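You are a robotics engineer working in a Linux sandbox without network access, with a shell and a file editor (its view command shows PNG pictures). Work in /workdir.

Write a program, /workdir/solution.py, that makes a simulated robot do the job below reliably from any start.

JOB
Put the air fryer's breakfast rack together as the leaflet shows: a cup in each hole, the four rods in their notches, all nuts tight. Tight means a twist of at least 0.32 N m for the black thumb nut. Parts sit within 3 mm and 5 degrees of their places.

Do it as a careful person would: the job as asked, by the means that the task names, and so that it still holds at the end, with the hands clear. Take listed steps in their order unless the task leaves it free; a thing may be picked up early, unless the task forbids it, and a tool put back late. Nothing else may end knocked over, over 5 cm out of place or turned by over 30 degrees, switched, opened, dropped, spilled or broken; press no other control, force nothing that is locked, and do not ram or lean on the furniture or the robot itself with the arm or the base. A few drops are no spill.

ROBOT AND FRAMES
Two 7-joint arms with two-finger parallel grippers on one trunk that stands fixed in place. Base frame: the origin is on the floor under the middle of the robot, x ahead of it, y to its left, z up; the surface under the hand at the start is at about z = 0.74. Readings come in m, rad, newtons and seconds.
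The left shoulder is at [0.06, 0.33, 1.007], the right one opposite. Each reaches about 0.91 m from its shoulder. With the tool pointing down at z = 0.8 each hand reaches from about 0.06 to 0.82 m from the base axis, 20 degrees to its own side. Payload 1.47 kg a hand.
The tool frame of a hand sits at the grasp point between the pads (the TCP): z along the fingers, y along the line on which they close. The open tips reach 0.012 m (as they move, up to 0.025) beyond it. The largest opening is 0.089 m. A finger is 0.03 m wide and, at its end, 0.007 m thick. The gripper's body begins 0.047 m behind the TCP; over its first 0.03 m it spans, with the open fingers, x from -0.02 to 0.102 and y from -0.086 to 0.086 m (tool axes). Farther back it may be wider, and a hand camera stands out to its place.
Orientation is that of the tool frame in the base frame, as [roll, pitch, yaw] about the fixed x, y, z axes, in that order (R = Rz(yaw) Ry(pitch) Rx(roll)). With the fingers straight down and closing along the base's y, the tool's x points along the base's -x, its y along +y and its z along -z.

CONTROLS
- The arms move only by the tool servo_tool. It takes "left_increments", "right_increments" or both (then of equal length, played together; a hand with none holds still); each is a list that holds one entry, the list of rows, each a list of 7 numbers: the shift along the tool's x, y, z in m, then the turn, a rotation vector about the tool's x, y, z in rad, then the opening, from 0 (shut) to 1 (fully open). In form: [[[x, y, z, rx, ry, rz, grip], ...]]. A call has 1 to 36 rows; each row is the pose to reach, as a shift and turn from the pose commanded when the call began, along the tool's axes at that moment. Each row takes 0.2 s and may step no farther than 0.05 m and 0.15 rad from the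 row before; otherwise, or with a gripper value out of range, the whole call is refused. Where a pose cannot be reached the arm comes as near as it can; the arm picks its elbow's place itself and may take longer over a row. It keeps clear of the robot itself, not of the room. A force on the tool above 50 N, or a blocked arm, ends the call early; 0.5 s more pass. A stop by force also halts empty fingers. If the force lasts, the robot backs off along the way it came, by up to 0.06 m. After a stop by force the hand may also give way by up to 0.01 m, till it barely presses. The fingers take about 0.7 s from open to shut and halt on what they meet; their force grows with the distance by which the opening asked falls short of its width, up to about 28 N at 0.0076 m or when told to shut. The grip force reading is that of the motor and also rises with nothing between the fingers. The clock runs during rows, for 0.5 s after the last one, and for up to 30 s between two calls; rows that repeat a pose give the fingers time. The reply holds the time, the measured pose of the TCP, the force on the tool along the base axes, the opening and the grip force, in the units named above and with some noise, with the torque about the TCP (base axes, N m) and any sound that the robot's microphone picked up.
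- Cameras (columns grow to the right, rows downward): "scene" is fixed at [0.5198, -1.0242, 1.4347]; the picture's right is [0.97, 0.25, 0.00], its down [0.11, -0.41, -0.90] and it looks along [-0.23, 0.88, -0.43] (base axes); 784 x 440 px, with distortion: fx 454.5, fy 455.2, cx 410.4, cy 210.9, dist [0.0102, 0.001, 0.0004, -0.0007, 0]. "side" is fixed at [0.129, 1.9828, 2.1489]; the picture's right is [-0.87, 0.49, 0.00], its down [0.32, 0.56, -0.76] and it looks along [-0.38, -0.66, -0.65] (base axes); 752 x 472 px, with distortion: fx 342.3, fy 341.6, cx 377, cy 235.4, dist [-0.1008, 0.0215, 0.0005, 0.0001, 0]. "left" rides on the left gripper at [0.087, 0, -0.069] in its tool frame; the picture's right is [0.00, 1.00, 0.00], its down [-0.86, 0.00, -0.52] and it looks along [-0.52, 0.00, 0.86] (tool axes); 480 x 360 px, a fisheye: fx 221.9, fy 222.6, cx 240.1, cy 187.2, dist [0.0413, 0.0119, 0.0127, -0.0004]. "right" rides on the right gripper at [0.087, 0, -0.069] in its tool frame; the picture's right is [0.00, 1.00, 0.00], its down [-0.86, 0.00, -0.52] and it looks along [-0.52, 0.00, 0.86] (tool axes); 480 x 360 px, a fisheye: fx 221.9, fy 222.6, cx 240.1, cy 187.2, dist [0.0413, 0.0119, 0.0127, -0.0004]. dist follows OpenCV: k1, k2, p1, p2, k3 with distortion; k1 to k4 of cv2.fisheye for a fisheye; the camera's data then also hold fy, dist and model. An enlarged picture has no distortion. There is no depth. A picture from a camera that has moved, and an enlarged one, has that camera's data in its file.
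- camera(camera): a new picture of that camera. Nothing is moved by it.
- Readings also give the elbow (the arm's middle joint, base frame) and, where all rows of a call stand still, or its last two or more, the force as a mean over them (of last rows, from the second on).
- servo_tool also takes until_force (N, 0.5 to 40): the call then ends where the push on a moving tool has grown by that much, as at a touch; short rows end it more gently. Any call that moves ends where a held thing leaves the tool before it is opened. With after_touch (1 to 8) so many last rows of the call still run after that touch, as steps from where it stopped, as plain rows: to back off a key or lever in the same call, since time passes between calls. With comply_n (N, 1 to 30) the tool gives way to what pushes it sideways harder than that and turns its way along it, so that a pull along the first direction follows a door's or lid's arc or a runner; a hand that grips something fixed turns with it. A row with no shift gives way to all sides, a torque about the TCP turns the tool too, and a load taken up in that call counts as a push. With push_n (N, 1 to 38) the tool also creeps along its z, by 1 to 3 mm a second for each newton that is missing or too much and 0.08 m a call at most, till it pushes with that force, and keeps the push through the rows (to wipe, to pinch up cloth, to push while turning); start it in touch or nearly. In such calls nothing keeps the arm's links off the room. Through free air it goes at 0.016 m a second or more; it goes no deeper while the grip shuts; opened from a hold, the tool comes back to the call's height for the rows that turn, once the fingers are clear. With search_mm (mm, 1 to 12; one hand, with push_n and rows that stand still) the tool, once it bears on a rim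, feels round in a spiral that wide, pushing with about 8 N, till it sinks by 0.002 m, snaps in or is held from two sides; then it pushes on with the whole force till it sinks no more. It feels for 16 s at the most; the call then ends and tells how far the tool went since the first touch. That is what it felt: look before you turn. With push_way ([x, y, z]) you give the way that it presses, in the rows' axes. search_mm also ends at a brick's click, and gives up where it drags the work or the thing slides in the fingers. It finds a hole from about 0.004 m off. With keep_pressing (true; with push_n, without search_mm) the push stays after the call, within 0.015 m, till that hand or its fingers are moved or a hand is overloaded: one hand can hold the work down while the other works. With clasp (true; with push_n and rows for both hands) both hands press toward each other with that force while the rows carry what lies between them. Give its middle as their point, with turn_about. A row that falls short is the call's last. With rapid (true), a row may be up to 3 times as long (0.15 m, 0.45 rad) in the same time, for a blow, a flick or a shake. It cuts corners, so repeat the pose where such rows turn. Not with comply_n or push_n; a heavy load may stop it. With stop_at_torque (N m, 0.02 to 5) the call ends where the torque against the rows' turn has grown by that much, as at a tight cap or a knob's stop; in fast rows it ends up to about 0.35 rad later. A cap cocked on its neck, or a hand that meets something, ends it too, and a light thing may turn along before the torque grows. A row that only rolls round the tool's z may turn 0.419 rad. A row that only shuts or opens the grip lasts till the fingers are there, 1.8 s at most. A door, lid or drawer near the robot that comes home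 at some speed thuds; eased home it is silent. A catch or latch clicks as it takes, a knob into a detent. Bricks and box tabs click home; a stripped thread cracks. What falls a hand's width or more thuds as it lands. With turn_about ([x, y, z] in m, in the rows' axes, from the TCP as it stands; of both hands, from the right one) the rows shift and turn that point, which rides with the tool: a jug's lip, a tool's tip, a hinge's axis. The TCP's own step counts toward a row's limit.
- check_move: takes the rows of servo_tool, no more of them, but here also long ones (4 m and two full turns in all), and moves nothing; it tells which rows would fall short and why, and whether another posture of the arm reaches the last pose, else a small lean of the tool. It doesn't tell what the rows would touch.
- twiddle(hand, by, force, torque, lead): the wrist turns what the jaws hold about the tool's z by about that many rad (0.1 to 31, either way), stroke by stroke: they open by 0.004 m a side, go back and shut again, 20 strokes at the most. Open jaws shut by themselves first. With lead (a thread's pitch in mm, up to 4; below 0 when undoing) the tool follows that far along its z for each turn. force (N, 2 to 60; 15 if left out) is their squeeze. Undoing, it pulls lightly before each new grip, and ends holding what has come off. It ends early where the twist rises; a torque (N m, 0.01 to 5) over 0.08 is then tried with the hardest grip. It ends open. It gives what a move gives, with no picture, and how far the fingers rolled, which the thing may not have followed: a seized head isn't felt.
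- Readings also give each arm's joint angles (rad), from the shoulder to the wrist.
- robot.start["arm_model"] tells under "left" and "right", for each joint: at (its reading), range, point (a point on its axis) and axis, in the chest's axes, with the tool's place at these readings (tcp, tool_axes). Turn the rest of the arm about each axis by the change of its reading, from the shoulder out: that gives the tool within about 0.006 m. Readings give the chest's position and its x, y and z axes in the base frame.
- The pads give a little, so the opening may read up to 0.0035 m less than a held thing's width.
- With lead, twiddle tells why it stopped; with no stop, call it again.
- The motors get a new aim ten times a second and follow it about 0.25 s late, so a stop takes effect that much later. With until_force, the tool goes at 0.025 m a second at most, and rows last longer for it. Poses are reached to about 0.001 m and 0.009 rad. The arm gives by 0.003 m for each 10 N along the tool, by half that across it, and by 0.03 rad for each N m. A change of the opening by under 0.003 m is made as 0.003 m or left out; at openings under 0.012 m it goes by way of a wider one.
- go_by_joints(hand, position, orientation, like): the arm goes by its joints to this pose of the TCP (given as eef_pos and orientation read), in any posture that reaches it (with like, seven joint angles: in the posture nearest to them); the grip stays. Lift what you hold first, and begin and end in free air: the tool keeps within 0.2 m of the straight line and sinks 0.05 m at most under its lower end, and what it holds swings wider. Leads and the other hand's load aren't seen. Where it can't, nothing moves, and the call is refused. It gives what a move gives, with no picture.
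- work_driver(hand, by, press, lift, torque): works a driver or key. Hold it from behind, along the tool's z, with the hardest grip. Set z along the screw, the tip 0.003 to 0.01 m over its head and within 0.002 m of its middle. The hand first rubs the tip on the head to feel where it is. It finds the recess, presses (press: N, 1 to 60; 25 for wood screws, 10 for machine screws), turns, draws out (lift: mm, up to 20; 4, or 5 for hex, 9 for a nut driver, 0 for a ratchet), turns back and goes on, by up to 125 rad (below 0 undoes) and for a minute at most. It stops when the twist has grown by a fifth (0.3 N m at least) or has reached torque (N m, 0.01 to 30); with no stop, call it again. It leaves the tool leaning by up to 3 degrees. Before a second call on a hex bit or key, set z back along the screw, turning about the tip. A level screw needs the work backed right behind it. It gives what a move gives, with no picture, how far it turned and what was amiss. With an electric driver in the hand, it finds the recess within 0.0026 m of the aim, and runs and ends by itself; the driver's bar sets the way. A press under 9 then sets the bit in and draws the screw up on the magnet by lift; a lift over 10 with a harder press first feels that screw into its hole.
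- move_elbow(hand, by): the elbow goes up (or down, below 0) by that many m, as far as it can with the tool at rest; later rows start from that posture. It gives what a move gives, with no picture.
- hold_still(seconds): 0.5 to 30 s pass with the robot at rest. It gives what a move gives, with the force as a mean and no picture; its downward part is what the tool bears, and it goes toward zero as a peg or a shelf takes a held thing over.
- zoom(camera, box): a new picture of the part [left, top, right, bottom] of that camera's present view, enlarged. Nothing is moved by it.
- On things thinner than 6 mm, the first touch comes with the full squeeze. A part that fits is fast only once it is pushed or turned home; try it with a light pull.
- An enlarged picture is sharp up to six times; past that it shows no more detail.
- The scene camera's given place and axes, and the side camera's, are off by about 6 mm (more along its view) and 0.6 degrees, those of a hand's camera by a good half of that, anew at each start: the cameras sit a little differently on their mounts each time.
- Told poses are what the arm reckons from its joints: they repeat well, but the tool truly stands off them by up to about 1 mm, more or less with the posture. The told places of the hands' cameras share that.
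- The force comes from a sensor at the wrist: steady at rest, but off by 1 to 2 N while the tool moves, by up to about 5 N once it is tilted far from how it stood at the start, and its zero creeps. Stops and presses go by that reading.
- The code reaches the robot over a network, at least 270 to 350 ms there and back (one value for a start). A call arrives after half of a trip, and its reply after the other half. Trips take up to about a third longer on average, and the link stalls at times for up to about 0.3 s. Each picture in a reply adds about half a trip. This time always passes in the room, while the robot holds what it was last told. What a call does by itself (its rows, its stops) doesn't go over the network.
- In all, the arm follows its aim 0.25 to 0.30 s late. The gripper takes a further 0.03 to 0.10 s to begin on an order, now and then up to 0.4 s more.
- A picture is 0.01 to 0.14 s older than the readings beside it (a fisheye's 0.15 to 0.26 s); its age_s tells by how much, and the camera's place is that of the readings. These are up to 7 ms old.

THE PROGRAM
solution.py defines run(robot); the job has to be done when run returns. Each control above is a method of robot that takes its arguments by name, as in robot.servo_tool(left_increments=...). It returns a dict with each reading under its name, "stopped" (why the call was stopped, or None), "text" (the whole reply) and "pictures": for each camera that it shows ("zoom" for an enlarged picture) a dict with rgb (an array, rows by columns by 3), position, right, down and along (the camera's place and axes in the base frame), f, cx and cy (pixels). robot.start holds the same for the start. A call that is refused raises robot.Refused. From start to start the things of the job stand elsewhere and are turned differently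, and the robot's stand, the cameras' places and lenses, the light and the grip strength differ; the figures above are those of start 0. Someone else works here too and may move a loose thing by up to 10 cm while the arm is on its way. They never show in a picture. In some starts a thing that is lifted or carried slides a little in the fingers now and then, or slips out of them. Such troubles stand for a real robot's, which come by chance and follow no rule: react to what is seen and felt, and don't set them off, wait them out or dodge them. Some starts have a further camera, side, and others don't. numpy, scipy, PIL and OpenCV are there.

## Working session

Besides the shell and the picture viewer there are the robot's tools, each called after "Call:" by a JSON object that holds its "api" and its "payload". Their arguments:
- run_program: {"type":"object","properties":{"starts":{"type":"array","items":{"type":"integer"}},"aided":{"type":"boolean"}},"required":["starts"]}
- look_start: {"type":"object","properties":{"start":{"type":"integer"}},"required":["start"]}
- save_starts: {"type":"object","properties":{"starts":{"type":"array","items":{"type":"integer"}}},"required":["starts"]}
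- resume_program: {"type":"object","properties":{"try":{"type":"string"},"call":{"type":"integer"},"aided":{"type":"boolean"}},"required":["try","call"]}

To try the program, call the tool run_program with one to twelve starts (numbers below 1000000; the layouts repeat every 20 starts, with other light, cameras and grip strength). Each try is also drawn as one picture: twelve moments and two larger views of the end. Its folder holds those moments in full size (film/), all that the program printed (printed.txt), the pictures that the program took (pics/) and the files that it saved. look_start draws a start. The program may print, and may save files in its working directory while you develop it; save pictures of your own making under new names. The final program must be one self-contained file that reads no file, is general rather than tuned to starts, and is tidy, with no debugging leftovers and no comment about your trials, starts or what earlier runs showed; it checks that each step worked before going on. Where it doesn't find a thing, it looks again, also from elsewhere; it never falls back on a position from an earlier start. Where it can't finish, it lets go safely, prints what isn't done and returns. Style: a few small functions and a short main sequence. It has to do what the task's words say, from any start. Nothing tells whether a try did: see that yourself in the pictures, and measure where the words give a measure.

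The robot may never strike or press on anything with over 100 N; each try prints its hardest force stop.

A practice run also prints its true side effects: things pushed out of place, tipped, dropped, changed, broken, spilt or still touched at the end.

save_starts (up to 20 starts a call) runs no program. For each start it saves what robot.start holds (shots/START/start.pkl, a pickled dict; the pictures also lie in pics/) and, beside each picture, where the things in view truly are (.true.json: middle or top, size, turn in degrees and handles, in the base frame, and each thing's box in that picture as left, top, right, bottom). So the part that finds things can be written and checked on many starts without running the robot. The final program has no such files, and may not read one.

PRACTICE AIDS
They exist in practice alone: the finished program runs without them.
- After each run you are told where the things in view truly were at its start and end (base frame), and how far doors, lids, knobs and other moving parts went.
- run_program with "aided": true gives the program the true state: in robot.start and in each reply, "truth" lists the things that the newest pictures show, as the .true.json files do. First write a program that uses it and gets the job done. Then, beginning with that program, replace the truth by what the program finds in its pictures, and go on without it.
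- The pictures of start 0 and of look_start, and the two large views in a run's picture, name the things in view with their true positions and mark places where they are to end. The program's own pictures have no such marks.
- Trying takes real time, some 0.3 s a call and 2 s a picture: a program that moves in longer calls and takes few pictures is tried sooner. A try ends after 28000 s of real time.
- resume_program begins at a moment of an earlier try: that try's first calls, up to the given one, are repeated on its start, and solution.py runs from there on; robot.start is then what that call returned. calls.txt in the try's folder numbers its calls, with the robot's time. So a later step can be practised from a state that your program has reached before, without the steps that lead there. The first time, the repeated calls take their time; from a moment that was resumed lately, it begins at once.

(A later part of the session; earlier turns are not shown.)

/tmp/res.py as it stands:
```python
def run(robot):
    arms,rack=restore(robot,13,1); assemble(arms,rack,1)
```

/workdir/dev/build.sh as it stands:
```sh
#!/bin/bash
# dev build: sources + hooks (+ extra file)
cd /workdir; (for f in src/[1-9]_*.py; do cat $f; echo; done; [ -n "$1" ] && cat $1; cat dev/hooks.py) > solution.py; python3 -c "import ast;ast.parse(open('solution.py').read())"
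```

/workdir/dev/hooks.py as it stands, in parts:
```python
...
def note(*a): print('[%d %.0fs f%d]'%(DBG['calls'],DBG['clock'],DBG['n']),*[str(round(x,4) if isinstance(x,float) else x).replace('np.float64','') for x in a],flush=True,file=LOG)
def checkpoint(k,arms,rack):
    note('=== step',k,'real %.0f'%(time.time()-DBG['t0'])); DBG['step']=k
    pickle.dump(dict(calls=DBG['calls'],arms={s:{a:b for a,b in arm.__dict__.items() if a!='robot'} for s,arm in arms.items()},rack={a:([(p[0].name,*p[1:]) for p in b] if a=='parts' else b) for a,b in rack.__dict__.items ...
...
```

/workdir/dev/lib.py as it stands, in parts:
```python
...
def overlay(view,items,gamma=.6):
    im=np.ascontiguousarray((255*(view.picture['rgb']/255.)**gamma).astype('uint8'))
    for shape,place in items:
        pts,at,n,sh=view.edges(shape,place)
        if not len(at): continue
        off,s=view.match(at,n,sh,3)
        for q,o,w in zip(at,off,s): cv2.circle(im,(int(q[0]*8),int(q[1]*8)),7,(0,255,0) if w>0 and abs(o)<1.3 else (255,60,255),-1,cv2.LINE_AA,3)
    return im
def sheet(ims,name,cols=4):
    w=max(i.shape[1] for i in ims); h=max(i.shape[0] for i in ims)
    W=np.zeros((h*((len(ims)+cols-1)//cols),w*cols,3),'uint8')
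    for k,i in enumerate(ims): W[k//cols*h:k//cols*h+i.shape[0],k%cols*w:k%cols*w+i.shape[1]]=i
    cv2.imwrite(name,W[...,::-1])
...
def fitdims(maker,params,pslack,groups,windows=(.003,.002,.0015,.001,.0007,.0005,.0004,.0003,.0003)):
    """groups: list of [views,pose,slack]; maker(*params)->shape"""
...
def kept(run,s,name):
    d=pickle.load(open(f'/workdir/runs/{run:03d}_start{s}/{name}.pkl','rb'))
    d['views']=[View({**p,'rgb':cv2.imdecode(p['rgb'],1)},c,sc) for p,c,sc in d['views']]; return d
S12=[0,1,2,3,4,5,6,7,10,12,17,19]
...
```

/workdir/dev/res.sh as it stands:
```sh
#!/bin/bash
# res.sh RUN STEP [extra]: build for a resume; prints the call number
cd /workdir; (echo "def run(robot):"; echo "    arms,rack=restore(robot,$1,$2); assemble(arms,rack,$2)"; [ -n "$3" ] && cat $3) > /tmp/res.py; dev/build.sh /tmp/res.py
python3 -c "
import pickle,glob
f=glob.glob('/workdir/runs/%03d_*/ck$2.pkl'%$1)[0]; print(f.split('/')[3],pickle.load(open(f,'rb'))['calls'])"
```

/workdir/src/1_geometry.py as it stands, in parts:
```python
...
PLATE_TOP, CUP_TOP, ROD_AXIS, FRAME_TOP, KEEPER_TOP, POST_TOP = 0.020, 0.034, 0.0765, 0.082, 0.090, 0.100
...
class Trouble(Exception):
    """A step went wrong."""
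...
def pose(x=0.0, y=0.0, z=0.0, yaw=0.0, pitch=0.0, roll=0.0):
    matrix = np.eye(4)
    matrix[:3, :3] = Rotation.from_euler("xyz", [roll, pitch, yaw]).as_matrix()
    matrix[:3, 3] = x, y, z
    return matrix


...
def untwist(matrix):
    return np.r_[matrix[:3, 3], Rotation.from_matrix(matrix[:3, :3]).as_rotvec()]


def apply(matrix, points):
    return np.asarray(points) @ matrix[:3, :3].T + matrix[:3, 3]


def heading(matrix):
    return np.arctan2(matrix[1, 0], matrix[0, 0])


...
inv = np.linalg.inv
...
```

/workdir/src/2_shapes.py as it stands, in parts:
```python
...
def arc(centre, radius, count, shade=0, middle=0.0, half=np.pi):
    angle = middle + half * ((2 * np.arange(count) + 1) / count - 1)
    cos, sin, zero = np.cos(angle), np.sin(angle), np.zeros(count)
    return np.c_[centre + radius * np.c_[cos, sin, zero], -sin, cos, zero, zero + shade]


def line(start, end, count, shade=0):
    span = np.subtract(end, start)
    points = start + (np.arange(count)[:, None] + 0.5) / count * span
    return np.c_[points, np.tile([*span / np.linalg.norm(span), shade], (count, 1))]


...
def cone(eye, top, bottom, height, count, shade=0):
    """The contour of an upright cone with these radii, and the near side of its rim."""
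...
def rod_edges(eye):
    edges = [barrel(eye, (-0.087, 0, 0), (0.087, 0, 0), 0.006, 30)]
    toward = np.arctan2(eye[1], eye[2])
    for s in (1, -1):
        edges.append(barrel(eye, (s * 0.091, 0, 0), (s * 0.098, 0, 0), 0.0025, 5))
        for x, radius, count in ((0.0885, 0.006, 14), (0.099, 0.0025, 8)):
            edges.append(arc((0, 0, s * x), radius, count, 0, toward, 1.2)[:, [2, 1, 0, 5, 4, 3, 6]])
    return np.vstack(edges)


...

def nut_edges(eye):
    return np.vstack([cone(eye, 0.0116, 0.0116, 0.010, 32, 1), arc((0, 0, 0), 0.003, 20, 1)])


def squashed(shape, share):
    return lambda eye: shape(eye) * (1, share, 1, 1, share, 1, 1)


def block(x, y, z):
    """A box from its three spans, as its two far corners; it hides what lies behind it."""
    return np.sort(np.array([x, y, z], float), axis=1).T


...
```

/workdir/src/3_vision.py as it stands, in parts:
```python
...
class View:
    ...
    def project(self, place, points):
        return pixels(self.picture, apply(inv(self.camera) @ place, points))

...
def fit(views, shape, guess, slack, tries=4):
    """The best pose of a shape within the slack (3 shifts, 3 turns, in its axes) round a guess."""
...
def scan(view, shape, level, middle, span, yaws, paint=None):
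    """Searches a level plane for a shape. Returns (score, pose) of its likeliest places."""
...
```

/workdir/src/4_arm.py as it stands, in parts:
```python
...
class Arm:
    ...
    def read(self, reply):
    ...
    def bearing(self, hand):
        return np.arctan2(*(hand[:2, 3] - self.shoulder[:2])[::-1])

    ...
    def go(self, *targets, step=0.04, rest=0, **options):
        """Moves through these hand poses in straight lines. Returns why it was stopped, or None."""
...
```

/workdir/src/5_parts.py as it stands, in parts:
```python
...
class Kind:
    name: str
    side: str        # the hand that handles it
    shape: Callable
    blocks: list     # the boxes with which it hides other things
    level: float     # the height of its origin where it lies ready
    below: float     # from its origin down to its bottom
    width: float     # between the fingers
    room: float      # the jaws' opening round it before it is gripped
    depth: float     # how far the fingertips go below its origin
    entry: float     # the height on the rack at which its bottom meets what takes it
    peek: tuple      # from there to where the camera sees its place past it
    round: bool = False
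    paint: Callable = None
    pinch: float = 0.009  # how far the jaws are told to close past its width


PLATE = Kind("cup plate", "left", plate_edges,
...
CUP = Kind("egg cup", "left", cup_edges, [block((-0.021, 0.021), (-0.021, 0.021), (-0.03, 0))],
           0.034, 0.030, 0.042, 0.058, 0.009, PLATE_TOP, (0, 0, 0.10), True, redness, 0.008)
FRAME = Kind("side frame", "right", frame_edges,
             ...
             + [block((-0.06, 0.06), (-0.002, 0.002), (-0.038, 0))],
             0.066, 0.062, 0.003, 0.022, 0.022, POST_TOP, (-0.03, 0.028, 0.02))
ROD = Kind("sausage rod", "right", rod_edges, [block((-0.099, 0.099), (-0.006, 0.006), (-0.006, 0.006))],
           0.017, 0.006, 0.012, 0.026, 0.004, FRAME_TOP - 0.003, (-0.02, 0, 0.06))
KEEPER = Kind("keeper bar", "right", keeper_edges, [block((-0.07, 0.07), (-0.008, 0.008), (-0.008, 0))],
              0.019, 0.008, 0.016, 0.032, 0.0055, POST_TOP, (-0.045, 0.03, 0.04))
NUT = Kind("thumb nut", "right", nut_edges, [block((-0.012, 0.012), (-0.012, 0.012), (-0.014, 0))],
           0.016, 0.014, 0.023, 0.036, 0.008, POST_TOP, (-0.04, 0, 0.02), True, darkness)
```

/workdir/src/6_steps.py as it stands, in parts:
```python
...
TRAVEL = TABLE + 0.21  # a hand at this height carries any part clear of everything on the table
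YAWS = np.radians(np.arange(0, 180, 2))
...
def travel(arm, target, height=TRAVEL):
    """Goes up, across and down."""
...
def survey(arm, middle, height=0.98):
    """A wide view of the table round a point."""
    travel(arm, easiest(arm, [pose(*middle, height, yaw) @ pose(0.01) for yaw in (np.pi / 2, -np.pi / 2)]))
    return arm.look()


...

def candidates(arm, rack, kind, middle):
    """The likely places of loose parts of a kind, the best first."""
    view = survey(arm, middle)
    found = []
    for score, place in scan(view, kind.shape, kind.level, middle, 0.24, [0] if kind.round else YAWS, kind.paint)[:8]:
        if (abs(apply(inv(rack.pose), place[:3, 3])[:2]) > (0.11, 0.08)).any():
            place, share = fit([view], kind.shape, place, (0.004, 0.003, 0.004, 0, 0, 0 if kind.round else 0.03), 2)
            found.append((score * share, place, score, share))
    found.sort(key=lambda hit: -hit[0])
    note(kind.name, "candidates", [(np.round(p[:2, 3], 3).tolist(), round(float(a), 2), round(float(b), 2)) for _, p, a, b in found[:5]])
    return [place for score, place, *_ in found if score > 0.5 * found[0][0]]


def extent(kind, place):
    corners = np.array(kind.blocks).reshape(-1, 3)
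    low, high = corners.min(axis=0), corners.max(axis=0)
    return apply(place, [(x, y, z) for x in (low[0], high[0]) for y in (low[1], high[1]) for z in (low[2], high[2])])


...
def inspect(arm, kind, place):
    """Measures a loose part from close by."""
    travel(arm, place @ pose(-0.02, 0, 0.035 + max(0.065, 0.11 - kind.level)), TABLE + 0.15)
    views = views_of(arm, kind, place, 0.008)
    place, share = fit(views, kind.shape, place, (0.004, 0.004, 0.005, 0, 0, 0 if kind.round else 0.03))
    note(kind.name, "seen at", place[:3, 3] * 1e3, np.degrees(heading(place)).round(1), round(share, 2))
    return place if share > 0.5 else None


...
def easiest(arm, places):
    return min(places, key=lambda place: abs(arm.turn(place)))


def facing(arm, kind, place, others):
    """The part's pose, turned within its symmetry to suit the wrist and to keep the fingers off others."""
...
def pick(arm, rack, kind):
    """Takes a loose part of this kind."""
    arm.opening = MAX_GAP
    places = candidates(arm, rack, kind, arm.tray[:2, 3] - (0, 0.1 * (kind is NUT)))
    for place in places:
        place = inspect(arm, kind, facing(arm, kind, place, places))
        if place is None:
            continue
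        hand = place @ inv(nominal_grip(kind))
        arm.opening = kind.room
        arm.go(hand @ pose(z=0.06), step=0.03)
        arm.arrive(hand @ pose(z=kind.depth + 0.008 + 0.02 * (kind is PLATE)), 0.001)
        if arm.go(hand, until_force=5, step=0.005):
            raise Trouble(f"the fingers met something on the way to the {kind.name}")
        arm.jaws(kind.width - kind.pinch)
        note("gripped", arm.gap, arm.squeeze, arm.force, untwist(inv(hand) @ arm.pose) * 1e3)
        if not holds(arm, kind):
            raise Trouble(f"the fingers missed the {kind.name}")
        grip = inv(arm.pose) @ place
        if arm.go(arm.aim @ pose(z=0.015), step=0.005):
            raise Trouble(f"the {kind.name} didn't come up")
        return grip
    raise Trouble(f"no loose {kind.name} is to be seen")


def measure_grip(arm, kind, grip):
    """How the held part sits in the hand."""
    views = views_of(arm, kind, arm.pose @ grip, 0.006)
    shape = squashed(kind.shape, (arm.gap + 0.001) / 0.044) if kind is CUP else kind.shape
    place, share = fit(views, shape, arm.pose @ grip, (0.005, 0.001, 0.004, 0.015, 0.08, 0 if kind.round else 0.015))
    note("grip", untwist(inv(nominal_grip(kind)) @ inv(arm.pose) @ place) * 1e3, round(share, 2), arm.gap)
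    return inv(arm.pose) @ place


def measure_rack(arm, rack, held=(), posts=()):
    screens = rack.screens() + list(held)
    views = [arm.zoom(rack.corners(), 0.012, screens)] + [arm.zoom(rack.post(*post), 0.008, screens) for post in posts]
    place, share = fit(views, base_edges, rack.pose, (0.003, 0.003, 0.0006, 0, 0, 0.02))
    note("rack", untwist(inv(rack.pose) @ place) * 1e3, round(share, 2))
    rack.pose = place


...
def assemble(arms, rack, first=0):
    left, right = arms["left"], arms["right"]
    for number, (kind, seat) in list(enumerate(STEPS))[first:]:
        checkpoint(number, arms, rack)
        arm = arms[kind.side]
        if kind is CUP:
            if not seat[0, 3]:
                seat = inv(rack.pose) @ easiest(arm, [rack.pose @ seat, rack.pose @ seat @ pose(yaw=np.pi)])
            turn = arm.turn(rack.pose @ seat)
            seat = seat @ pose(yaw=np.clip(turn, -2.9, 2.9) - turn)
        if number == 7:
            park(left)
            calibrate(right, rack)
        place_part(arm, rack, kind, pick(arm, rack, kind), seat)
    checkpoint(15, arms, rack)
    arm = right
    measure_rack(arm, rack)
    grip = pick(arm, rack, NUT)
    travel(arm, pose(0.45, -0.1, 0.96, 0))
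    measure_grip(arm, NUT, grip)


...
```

```bash
cd /workdir; cat > /tmp/a.py <<'E'
exec(open('/workdir/dev/lib.py').read())
def mk(R,r,h):
    return lambda eye: np.vstack([arc((0,0,0),R,48),arc((0,0,0),r,24)])
ims=[]
for s in S12:
    a=kept(15,s,'z_nut0'); b=kept(15,s,'i_nut'); vs=a['views']+b['views']
    p,q=fit(vs,mk(.0114,.003,0),a['place'],(.003,.003,.006,0,0,0))
    g=[[vs,p,(.003,.003,.003,0,0,0)]]
    d=fitdims(mk,[.0114,.003,0],[.001]*3,g,(.0006,.0005,.0004,.0003,.0003))
    print(s,g[0][1][:3,3]*1e3,q,d*1e3)
    v=vs[1]; c=v.project(g[0][1],np.zeros((1,3)))[0].astype(int)
    im=overlay(v,[],.5); M=np.float32([[1.5,0,200-1.5*c[0]],[0,1.5,200-1.5*c[1]]]); ims.append(cv2.warpAffine(im,M,(400,400),flags=cv2.INTER_CUBIC))
sheet(ims,'/tmp/m.png',4)
E
python3 /tmp/a.py
```

```text
share 0.5277777777777778
0 [ 532.4  -216.89  761.24] 0.5625 [11.79  3.02  0.  ]
share 0.6388888888888888
1 [ 581.82 -266.83  760.41] 0.6111111111111112 [11.81  3.27  0.  ]
share 0.7847222222222222
2 [ 483.52 -266.76  760.33] 0.6736111111111112 [11.63  3.22  0.  ]
share 0.5833333333333334
3 [ 523.07 -204.79  760.78] 0.6388888888888888 [11.84  3.19  0.  ]
share 0.6319444444444444
4 [ 483.25 -265.8   760.04] 0.5833333333333334 [11.84  3.26  0.  ]
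share 0.75
5 [ 482.11 -217.31  760.48] 0.6666666666666666 [11.7   3.25  0.  ]
share 0.7152777777777778
6 [ 533.71 -167.61  761.15] 0.7222222222222222 [11.74  3.28  0.  ]
share 0.5972222222222222
7 [ 597.33 -441.27  756.36] 0.5069444444444444 [11.85  3.27  0.  ]
share 0.7013888888888888
10 [ 575.7  -270.15  760.47] 0.6805555555555556 [11.76  3.27  0.  ]
share 0.75
12 [ 542.71 -422.69  755.22] 0.5625 [11.89  3.31  0.  ]
share 0.7083333333333334
17 [ 632.02 -517.27  756.27] 0.5208333333333334 [11.76  3.24  0.  ]
share 0.6041666666666666
19 [ 580.21 -266.61  760.7 ] 0.6111111111111112 [11.72  3.25  0.  ]
```

View /tmp/m.png

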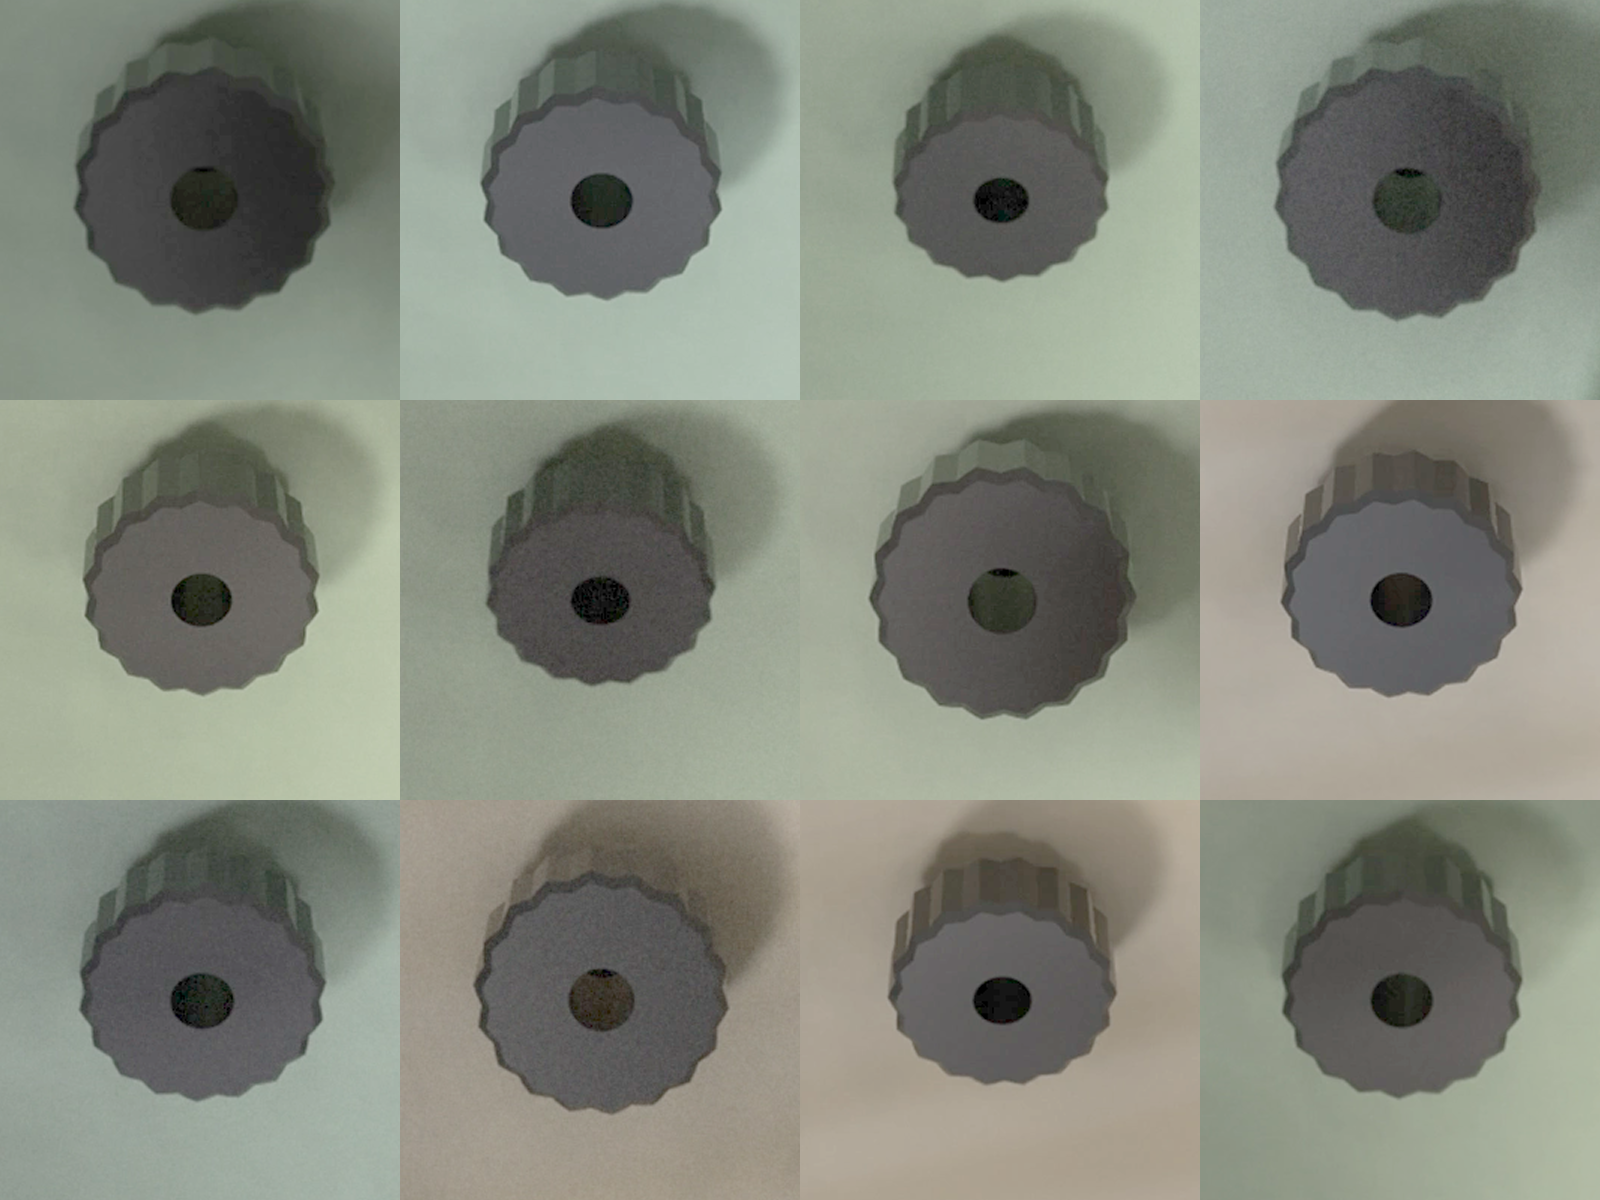

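```bash
cd /workdir; cat > /tmp/a.py <<'E'
exec(open('/workdir/dev/lib.py').read())
def mk0(R,r,h):
    return lambda eye: np.vstack([arc((0,0,0),R,48),arc((0,0,0),r,48)])
ims=[]
G=[]
for s in S12:
    a=kept(15,s,'z_nut0'); b=kept(15,s,'i_nut'); vs=a['views']+b['views']
    p,q=fit(vs,mk0(.0118,.00325,0),a['place'],(.003,.003,.006,0,0,0))
    p[2,3]=.760 if p[2,3]>.758 else .756
    p,q=fit(vs[1:],lambda eye:arc((0,0,0),.00325,48),p,(.001,.001,0,0,0,0))
    v=vs[1]; th=np.arange(720)*np.pi/360; r=np.arange(.0105,.0135,.00002)
    P=np.dstack([r[:,None]*np.cos(th),r[:,None]*np.sin(th),0*r[:,None]*th])
    im=cv2.remap(v.picture['rgb'],v.project(p,P).astype(np.float32),None,cv2.INTER_LINEAR)
    f=abs(np.fft.rfft(im[40:100].astype(float).mean((0,2)))); print(s,np.argmax(f[8:])+8,end='; ')
    ims.append((255*(im/255.)**.5).astype('uint8'))
sheet(ims,'/tmp/m.png',2)
E
python3 /tmp/a.py
```

```text
0 17; 1 17; 2 17; 3 17; 4 17; 5 17; 6 17; 7 17; 10 17; 12 17; 17 17; 19 17; 
```

View /tmp/m.png

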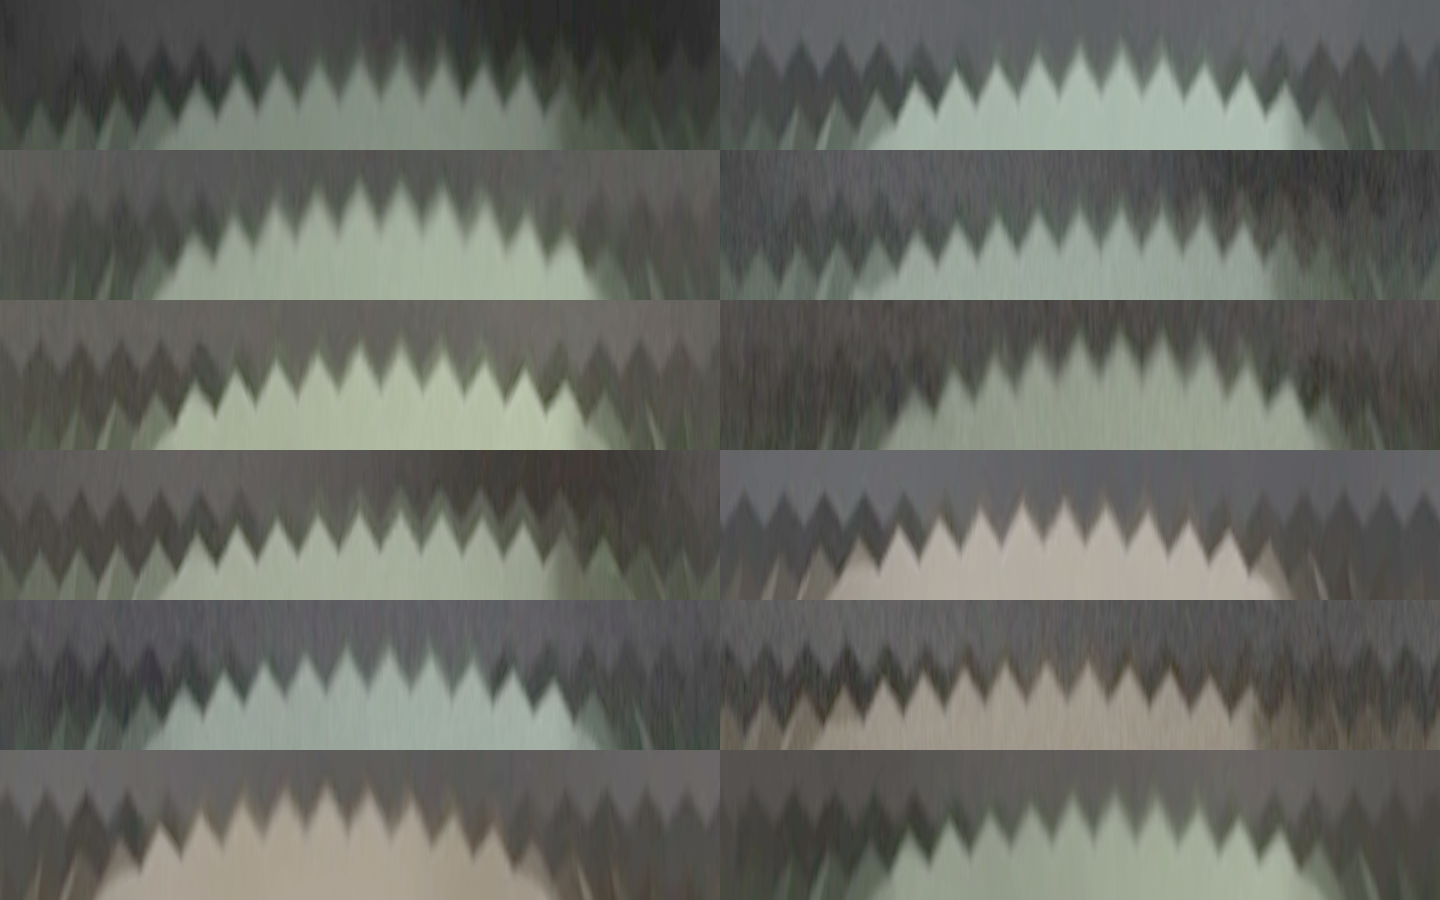

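```bash
cd /workdir; cat > /tmp/a.py <<'E'
exec(open('/workdir/dev/lib.py').read())
def mk(R,V,z,r):
    def f(eye):
        c=[(rad*np.cos(k*np.pi/18),rad*np.sin(k*np.pi/18),z) for k,rad in enumerate([R,V]*19)]
        return np.vstack([line(a,b,2) for a,b in zip(c[:36],c[1:])]+[arc((0,0,0),r,36)])
    return f
ims=[];G=[]
for s in S12:
    a=kept(15,s,'z_nut0'); b=kept(15,s,'i_nut'); vs=a['views']+b['views']
    sh=mk(.0125,.0118,-.0007,.00325)
    p,q=fit(vs,sh,a['place']@pose(z=.002),(.003,.003,.004,0,0,.18))
    p1,q1=fit(vs[1:],sh,a['place']@pose(z=.002),(.003,.003,.004,0,0,.18))
    print(s,p[:3,3]*1e3,round(q,2),(p1[:3,3]-p[:3,3])*1e3,round(q1,2))
    G.append([vs,p,(.001,.001,.001,0,0,.05)])
    ims.append(overlay(vs[1],[(sh,p)],.5))
print(fitdims(mk,[.0125,.0118,-.0007,.00325],[.0005]*4,G,(.0005,.0004,.0003,.0003,.0003))*1e3,[round(g[1][2,3]*1e3,1) for g in G])
sheet(ims[:8],'/tmp/m.png',4)
E
python3 /tmp/a.py
```

```text
0 [ 532.25 -216.93  760.75] 0.69 [2.31 0.28 5.25] 0.99
1 [ 582.05 -266.48  760.95] 0.68 [-3.28 -0.78 -5.4 ] 0.8
2 [ 483.58 -266.74  760.41] 0.68 [2.85 0.43 3.88] 0.95
3 [ 523.09 -205.01  760.61] 0.65 [2.02 0.06 5.01] 1.0
4 [ 483.14 -265.79  759.82] 0.69 [3.33 0.58 5.68] 0.99
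5 [ 482.1  -217.3   760.47] 0.66 [1.69 0.41 2.38] 0.81
6 [ 533.92 -167.25  761.77] 0.7 [1.65 0.13 4.25] 1.0
7 [ 597.39 -441.13  756.66] 0.67 [ 3.32 -0.91  5.66] 0.99
10 [ 575.65 -270.1   760.37] 0.75 [2.89 0.21 5.04] 0.97
12 [ 542.66 -422.63  755.06] 0.7 [ 2.74 -0.75  7.31] 1.0
17 [ 632.15 -517.42  756.54] 0.68 [ 3.34 -1.06  4.67] 0.96
19 [ 580.23 -266.28  760.8 ] 0.66 [2.63 0.06 4.42] 0.98
share 0.8294753086419753
[12.95 12.24 -1.13  3.27] [np.float64(760.4), np.float64(760.3), np.float64(760.3), np.float64(760.3), np.float64(759.8), np.float64(760.4), np.float64(761.0), np.float64(756.3), np.float64(760.2), np.float64(755.0), np.float64(756.1), np.float64(760.5)]
```

View /tmp/m.png

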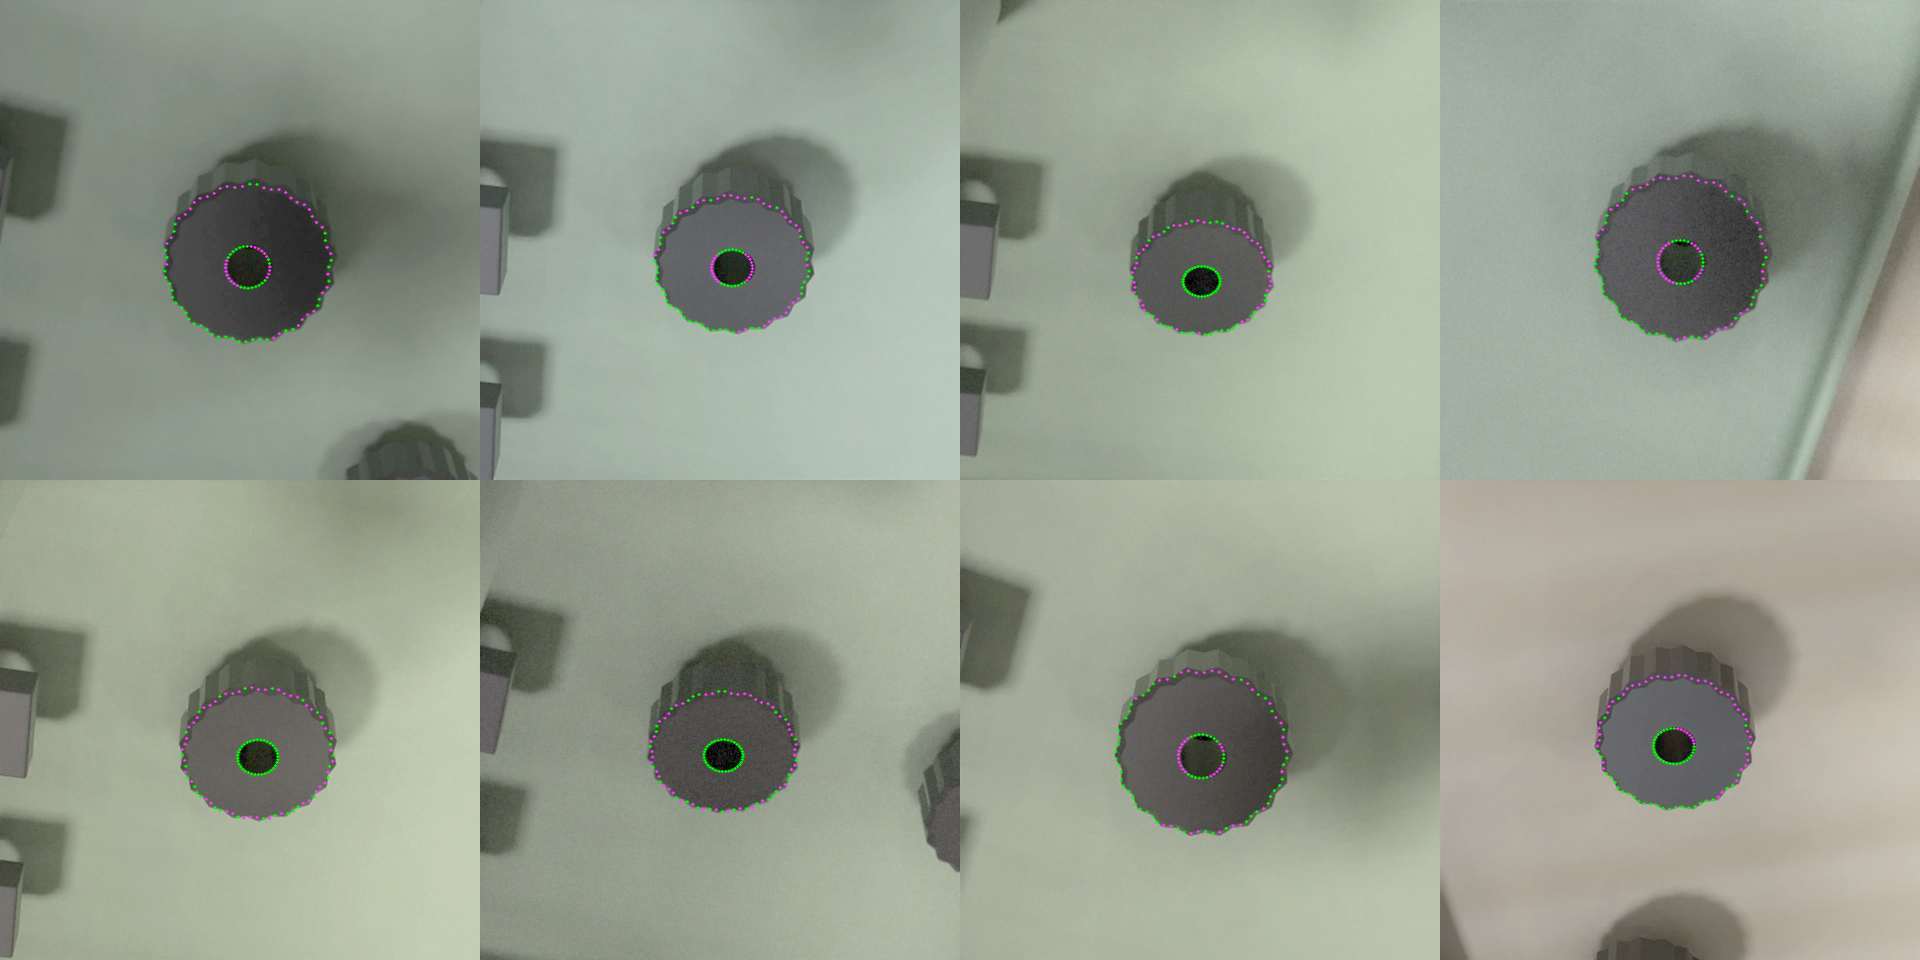

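```bash
cd /workdir; python3 - <<'E'
s=open('src/2_shapes.py').read()
old=s[s.index('def nut_edges'):s.index('def squashed')]
new='''def nut_outline(eye):
    return cone(eye, 0.0126, 0.0126, 0.010, 32, 1)


def nut_edges(eye):
    flutes = [(radius * np.cos(k * np.pi / 18), radius * np.sin(k * np.pi / 18), -0.0011)
              for k, radius in enumerate([0.01297, 0.01225] * 19)]
    return np.vstack([arc((0, 0, 0), 0.00327, 36), *(line(a, b, 2) for a, b in zip(flutes[:36], flutes[1:]))])


'''
s=s.replace(old,new)
s=s.replace("((0.0885, 0.006, 14), (0.099, 0.0025, 8))","((0.0885, 0.0057, 14), (0.0986, 0.0022, 8))").replace("(s * 0.098, 0, 0), 0.0025, 5)","(s * 0.097, 0, 0), 0.0025, 6)")
open('src/2_shapes.py','w').write(s)
E
cat > /tmp/a.py <<'E'
exec(open('/workdir/dev/lib.py').read())
for s in S12:
    a=kept(15,s,'z_nut0'); b=kept(15,s,'i_nut'); vs=a['views']+b['views']
    p,q=fit(vs,nut_edges,a['place']@pose(z=.002),(.003,.003,.004,0,0,.18))
    p1,q1=fit(vs[1:],nut_edges,a['place']@pose(z=.002),(.003,.003,.004,0,0,.18))
    p0,q0=fit(vs[:1],nut_edges,a['place']@pose(z=.002),(.003,.003,.004,0,0,.18))
    print(s,p[:3,3]*1e3,round(q,2),(p1[:3,3]-p[:3,3])*1e3,round(q1,2),(p0[:3,3]-p[:3,3])*1e3,round(q0,2))
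for s in S12:
    o=[]
    for n,sh,z in (('z_rod',rod_edges,.758),('z_bar',keeper_edges,.760),('z_frame',frame_edges,.806)):
        d=kept(15,s,n); g=d['place'].copy(); g[2,3]=z
        p,q=fit(d['views'],sh,g,(.005,.003,.003,0,0,.03)); o+=[untwist(inv(g)@p)[[0,1,2,5]]*1e3,round(q,2)]
    print(s,*o)
E
python3 /tmp/a.py
```

```text
0 [ 532.37 -216.7   760.31] 0.73 [-0.11 -0.53 -0.1 ] 0.99 [ 0.23 -0.12 -1.08] 0.98
1 [ 581.74 -266.83  760.22] 0.79 [-0.01 -0.04 -0.02] 0.99 [-0.03  0.46  0.44] 0.97
2 [ 483.54 -266.7   760.22] 0.97 [-0.67 -0.23 -0.89] 0.96 [ 0.09  0.04 -0.42] 0.99
3 [ 523.21 -204.89  760.22] 0.75 [-0.23 -0.51 -0.32] 1.0 [ 0.4  -0.27 -1.1 ] 1.0
4 [ 483.15 -265.77  759.81] 0.99 [ 0.01 -0.06  0.02] 0.99 [-0.13  0.24  0.65] 0.97
5 [ 482.11 -217.29  760.39] 0.96 [-0.59 -0.14 -0.82] 0.96 [ 0.18 -0.12 -0.87] 0.97
6 [ 533.69 -167.61  760.97] 1.0 [-0.27 -0.17 -0.72] 1.0 [ 0.08  0.12 -0.29] 1.0
7 [ 597.25 -440.9   756.3 ] 0.77 [ 0.36 -0.47  0.55] 1.0 [-0.33  0.    0.81] 1.0
10 [ 575.62 -270.13  760.28] 0.97 [-0.13 -0.08 -0.19] 0.98 [ 0.08  0.23 -0.24] 1.0
12 [ 542.62 -422.62  754.99] 0.99 [ 0.53 -0.23  1.41] 1.0 [-0.08  0.09  0.17] 1.0
17 [ 631.97 -517.18  756.11] 0.99 [-0.1  -0.11 -0.09] 0.95 [-0.29  0.12  0.89] 1.0
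19 [ 580.21 -265.96  760.45] 0.73 [-0.46 -0.74 -0.65] 0.99 [ 0.14 -0.09 -0.68] 0.98
0 [ 0.88 -0.06 -0.47  1.46] 0.96 [ 0.46  0.38 -0.64  0.  ] 0.91 [ 0.34  0.44 -0.2  -2.23] 0.92
1 [0.86 1.56 0.23 0.75] 0.96 [ 0.43  1.24 -0.44  0.65] 0.95 [ 0.36  1.   -0.34 -0.73] 0.92
2 [ 0.91 -0.1  -0.79 -0.97] 0.96 [ 0.5  -0.7  -0.58 -0.67] 0.88 [ 0.25 -0.58 -0.14 -2.34] 0.89
3 [ 0.7  -0.72 -0.66 -0.87] 0.93 [ 0.19 -0.21 -0.59 -1.35] 0.98 [-0.18 -0.21  0.02 -2.99] 0.86
4 [ 1.73 -0.51 -0.53  0.88] 0.99 [ 1.36 -0.07 -1.    0.46] 0.95 [ 1.33  0.02 -0.49 -0.93] 0.93
5 [-0.15  1.17  0.07  1.16] 0.94 [-0.54  0.95 -0.42  1.16] 0.98 [-0.69  0.77 -0.4  -0.69] 0.9
6 [-0.09 -1.28  0.04 -2.08] 0.96 [-0.68 -1.02 -0.22 -1.59] 0.95 [-0.92 -0.99 -0.17 -2.95] 0.95
7 [ 0.78 -0.42  0.31  1.62] 0.95 [ 0.36 -0.66 -0.18  0.61] 0.97 [ 0.22 -0.77  0.   -1.79] 0.92
10 [ 0.82 -0.16  0.09 -0.29] 0.83 [-0.09 -0.01 -0.62  0.08] 0.98 [ 0.42 -0.58 -0.44 -2.33] 0.88
12 [0.67 1.51 0.35 1.73] 0.96 [ 0.38  1.03 -0.38  1.74] 0.95 [ 0.37  0.98 -0.02  0.03] 0.91
17 [0.9  0.92 0.29 2.78] 0.96 [0.62 0.64 0.12 2.62] 1.0 [0.65 0.43 0.06 0.73] 0.92
19 [ 0.93 -1.54 -0.21 -1.43] 0.93 [ 1.22 -1.16 -0.48 -1.82] 0.92 [ 0.66 -1.1   0.03 -3.55] 0.91
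```

```bash
cd /workdir; python3 - <<'E'
s=open('src/5_parts.py').read()
s=s.replace('''    round: bool = False
    paint: Callable = None
''','''    holders: tuple = ()  # where its tray has holders for it
    round: bool = False
    paint: Callable = None
''')
s=s.replace("(0, 0, 0.10), True, redness, 0.008)","(0, 0, 0.10), (), True, redness, 0.008)")
s=s.replace("(-0.03, 0.028, 0.02))","(-0.03, 0.028, 0.02), ((0.098, 0.045), (0.138, 0.045)))")
s=s.replace("0.017, 0.006, 0.012, 0.026, 0.004, FRAME_TOP - 0.003, (-0.02, 0, 0.06))","0.018, 0.006, 0.012, 0.026, 0.004, FRAME_TOP - 0.003, (-0.02, 0, 0.06),\n           ((-0.023, 0), (-0.061, 0), (-0.099, 0), (-0.137, 0)))")
s=s.replace("0.019, 0.008, 0.016, 0.032, 0.0055, POST_TOP, (-0.045, 0.03, 0.04))","0.020, 0.008, 0.016, 0.032, 0.0065, POST_TOP, (-0.045, 0.03, 0.04), ((0.018, 0.045), (0.056, 0.045)))")
s=s[:s.index('NUT = Kind')]+'''NUT = Kind("thumb nut", "right", nut_edges, [block((-0.013, 0.013), (-0.013, 0.013), (-0.016, 0))],
           0.018, 0.016, 0.026, 0.040, 0.009, POST_TOP, (-0.04, 0, 0.02), (), True, darkness)
'''
open('src/5_parts.py','w').write(s)
s=open('src/6_steps.py').read()
old=s[s.index('def candidates'):s.index('def extent')]
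new='''def search(arm, rack, kind, middle):
    """The likely places of loose parts of a kind round a point, the best first."""
    view, shape = survey(arm, middle), nut_outline if kind is NUT else kind.shape
    found = []
    for score, place in scan(view, shape, kind.level, middle, 0.24, [0] if kind.round else YAWS, kind.paint)[:8]:
        if (abs(apply(inv(rack.pose), place[:3, 3])[:2]) > (0.11, 0.08)).any():
            place, share = fit([view], shape, place, (0.004, 0.003, 0.004, 0, 0, 0 if kind.round else 0.03), 2)
            found.append((score * share, place, score, share))
    found.sort(key=lambda hit: -hit[0])
    note(kind.name, "candidates", [(np.round(p[:2, 3], 3).tolist(), round(float(a), 2), round(float(b), 2)) for _, p, a, b in found[:5]])
    return [place for score, place, *_ in found if score > 0.5 * found[0][0]]


def candidates(arm, rack, kind):
    """Places at which to look for a loose part: the tray's holders, then what a search shows."""
    taken = sum(other is kind for other, _ in rack.parts)
    for x, y in kind.holders[taken:] + kind.holders[:taken]:
        yield easiest(arm, [arm.tray @ pose(x, y, kind.level, yaw) for yaw in (np.pi / 2, -np.pi / 2)])
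    places = search(arm, rack, kind, arm.tray[:2, 3] - (0, 0.1 * (kind is NUT)))
    for place in places:
        yield facing(arm, kind, place, places)


'''
s=s.replace(old,new)
s=s.replace('''    places = candidates(arm, rack, kind, arm.tray[:2, 3] - (0, 0.1 * (kind is NUT)))
    for place in places:
        place = inspect(arm, kind, facing(arm, kind, place, places))
''','''    for place in candidates(arm, rack, kind):
        place = inspect(arm, kind, place)
''')
s=s.replace('''    place, share = fit(views, kind.shape, place, (0.004, 0.004, 0.005, 0, 0, 0 if kind.round else 0.03))
''','''    seen, share = fit(views, kind.shape, place, (0.005, 0.004, 0.004, 0, 0, kind.spin))
    place = pose(*seen[:3, 3], heading(place)) if kind.round else seen
''').replace("return place if share > 0.5 else None","return place if share > 0.7 else None")
s=s.replace("(0.005, 0.001, 0.004, 0.015, 0.08, 0 if kind.round else 0.015))","(0.005, 0.001, 0.004, 0.015, 0.08, kind.spin if kind.round else 0.015))")
s=s.replace('''    checkpoint(15, arms, rack)
    arm = right
    measure_rack(arm, rack)
    grip = pick(arm, rack, NUT)
    travel(arm, pose(0.45, -0.1, 0.96, 0))
    measure_grip(arm, NUT, grip)
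''','''    checkpoint(15, arms, rack)
    arm = right
    travel(arm, pose(*rack.pose[:2, 3], TRAVEL, arm.bearing(rack.pose)))
    measure_rack(arm, rack)
''')
s=s.replace('''        if arm.go(arm.aim @ pose(z=0.015), step=0.005):
            raise Trouble(f"the {kind.name} didn't come up")
''','''        if arm.go(arm.aim @ pose(z=0.015), step=0.005, rest=3):
            raise Trouble(f"the {kind.name} didn't come up")
        note("lifted", arm.force, arm.torque)
''')
open('src/6_steps.py','w').write(s)
s=open('src/5_parts.py').read()
s=s.replace('''    pinch: float = 0.009  # how far the jaws are told to close past its width
''','''    pinch: float = 0.009  # how far the jaws are told to close past its width
    spin: float = 0.03
''').replace("redness, 0.008)","redness, 0.008, 0)").replace("True, darkness)","True, darkness, 0.009, 0.18)")
open('src/5_parts.py','w').write(s)
E
dev/res.sh 14 9
```

```text
014_start6 273
```

Call:
{"api": "resume_program", "payload": {"try": "014_start6", "call": 273}}

```text
start 6: the program ran to its end; ended at 688 s after 147 calls; force stops 0; side effects: none; picture: runs/016_start6/film.png
truly, at the start (base frame, m): rack base middle [0.546, 0.166, 0.79], turned -101.0 degrees; cup plate middle [0.55, 0.465, 0.766], turned -90.0 degrees; egg cup middle [0.425, 0.541, 0.759], turned -90.0 degrees; egg cup middle [0.425, 0.465, 0.759], turned -90.0 degrees; egg cup middle [0.425, 0.389, 0.759], turned -90.0 degrees; egg cup middle [0.351, 0.541, 0.759], turned -90.0 degrees; egg cup middle [0.351, 0.465, 0.759], turned -90.0 degrees; egg cup middle [0.351, 0.389, 0.759], turned -90.0 degrees; side frame middle [0.613, -0.06, 0.775], turned -90.0 degrees; keeper bar middle [0.531, -0.06, 0.756], turned -90.0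 degrees; side frame middle [0.573, -0.06, 0.775], turned -90.0 degrees; keeper bar middle [0.493, -0.06, 0.756], turned -90.0 degrees; sausage rod middle [0.452, -0.105, 0.758], turned 0.0 degrees; sausage rod middle [0.414, -0.105, 0.758], turned 0.0 degrees; sausage rod middle [0.376, -0.105, 0.758], turned 0.0 degrees; sausage rod middle [0.338, -0.105, 0.758], turned 0.0 degrees
truly, at the end (base frame, m): rack base middle [0.415, 0.142, 0.79], turned 180.0 degrees; cup plate middle [0.414, 0.141, 0.769], turned 0.0 degrees; egg cup middle [0.414, 0.174, 0.759], turned 150.0 degrees; egg cup middle [0.413, 0.11, 0.759], turned 161.0 degrees; egg cup middle [0.362, 0.175, 0.759], turned -101.0 degrees; egg cup middle [0.467, 0.174, 0.759], turned 53.0 degrees; egg cup middle [0.467, 0.11, 0.759], turned 69.0 degrees; egg cup middle [0.361, 0.11, 0.759], turned -104.0 degrees; side frame middle [0.323, 0.142, 0.792], turned -90.0 degrees; keeper bar middle [0.323, 0.143, 0.827], turned -90.0 degrees; side frame middle [0.507, 0.141, 0.792], turned -90.0 degrees; keeper bar middle [0.506, 0.142, 0.827], turned -90.0 degrees; sausage rod middle [0.414, 0.1, 0.814], turned -90.0 degrees; sausage rod middle [0.414, 0.127, 0.814], turned -90.0 degrees; sausage rod middle [0.414, 0.154, 0.814], turned -90.0 degrees; sausage rod middle [0.414, 0.182, 0.814], turned -90.0 degrees
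real 268
```

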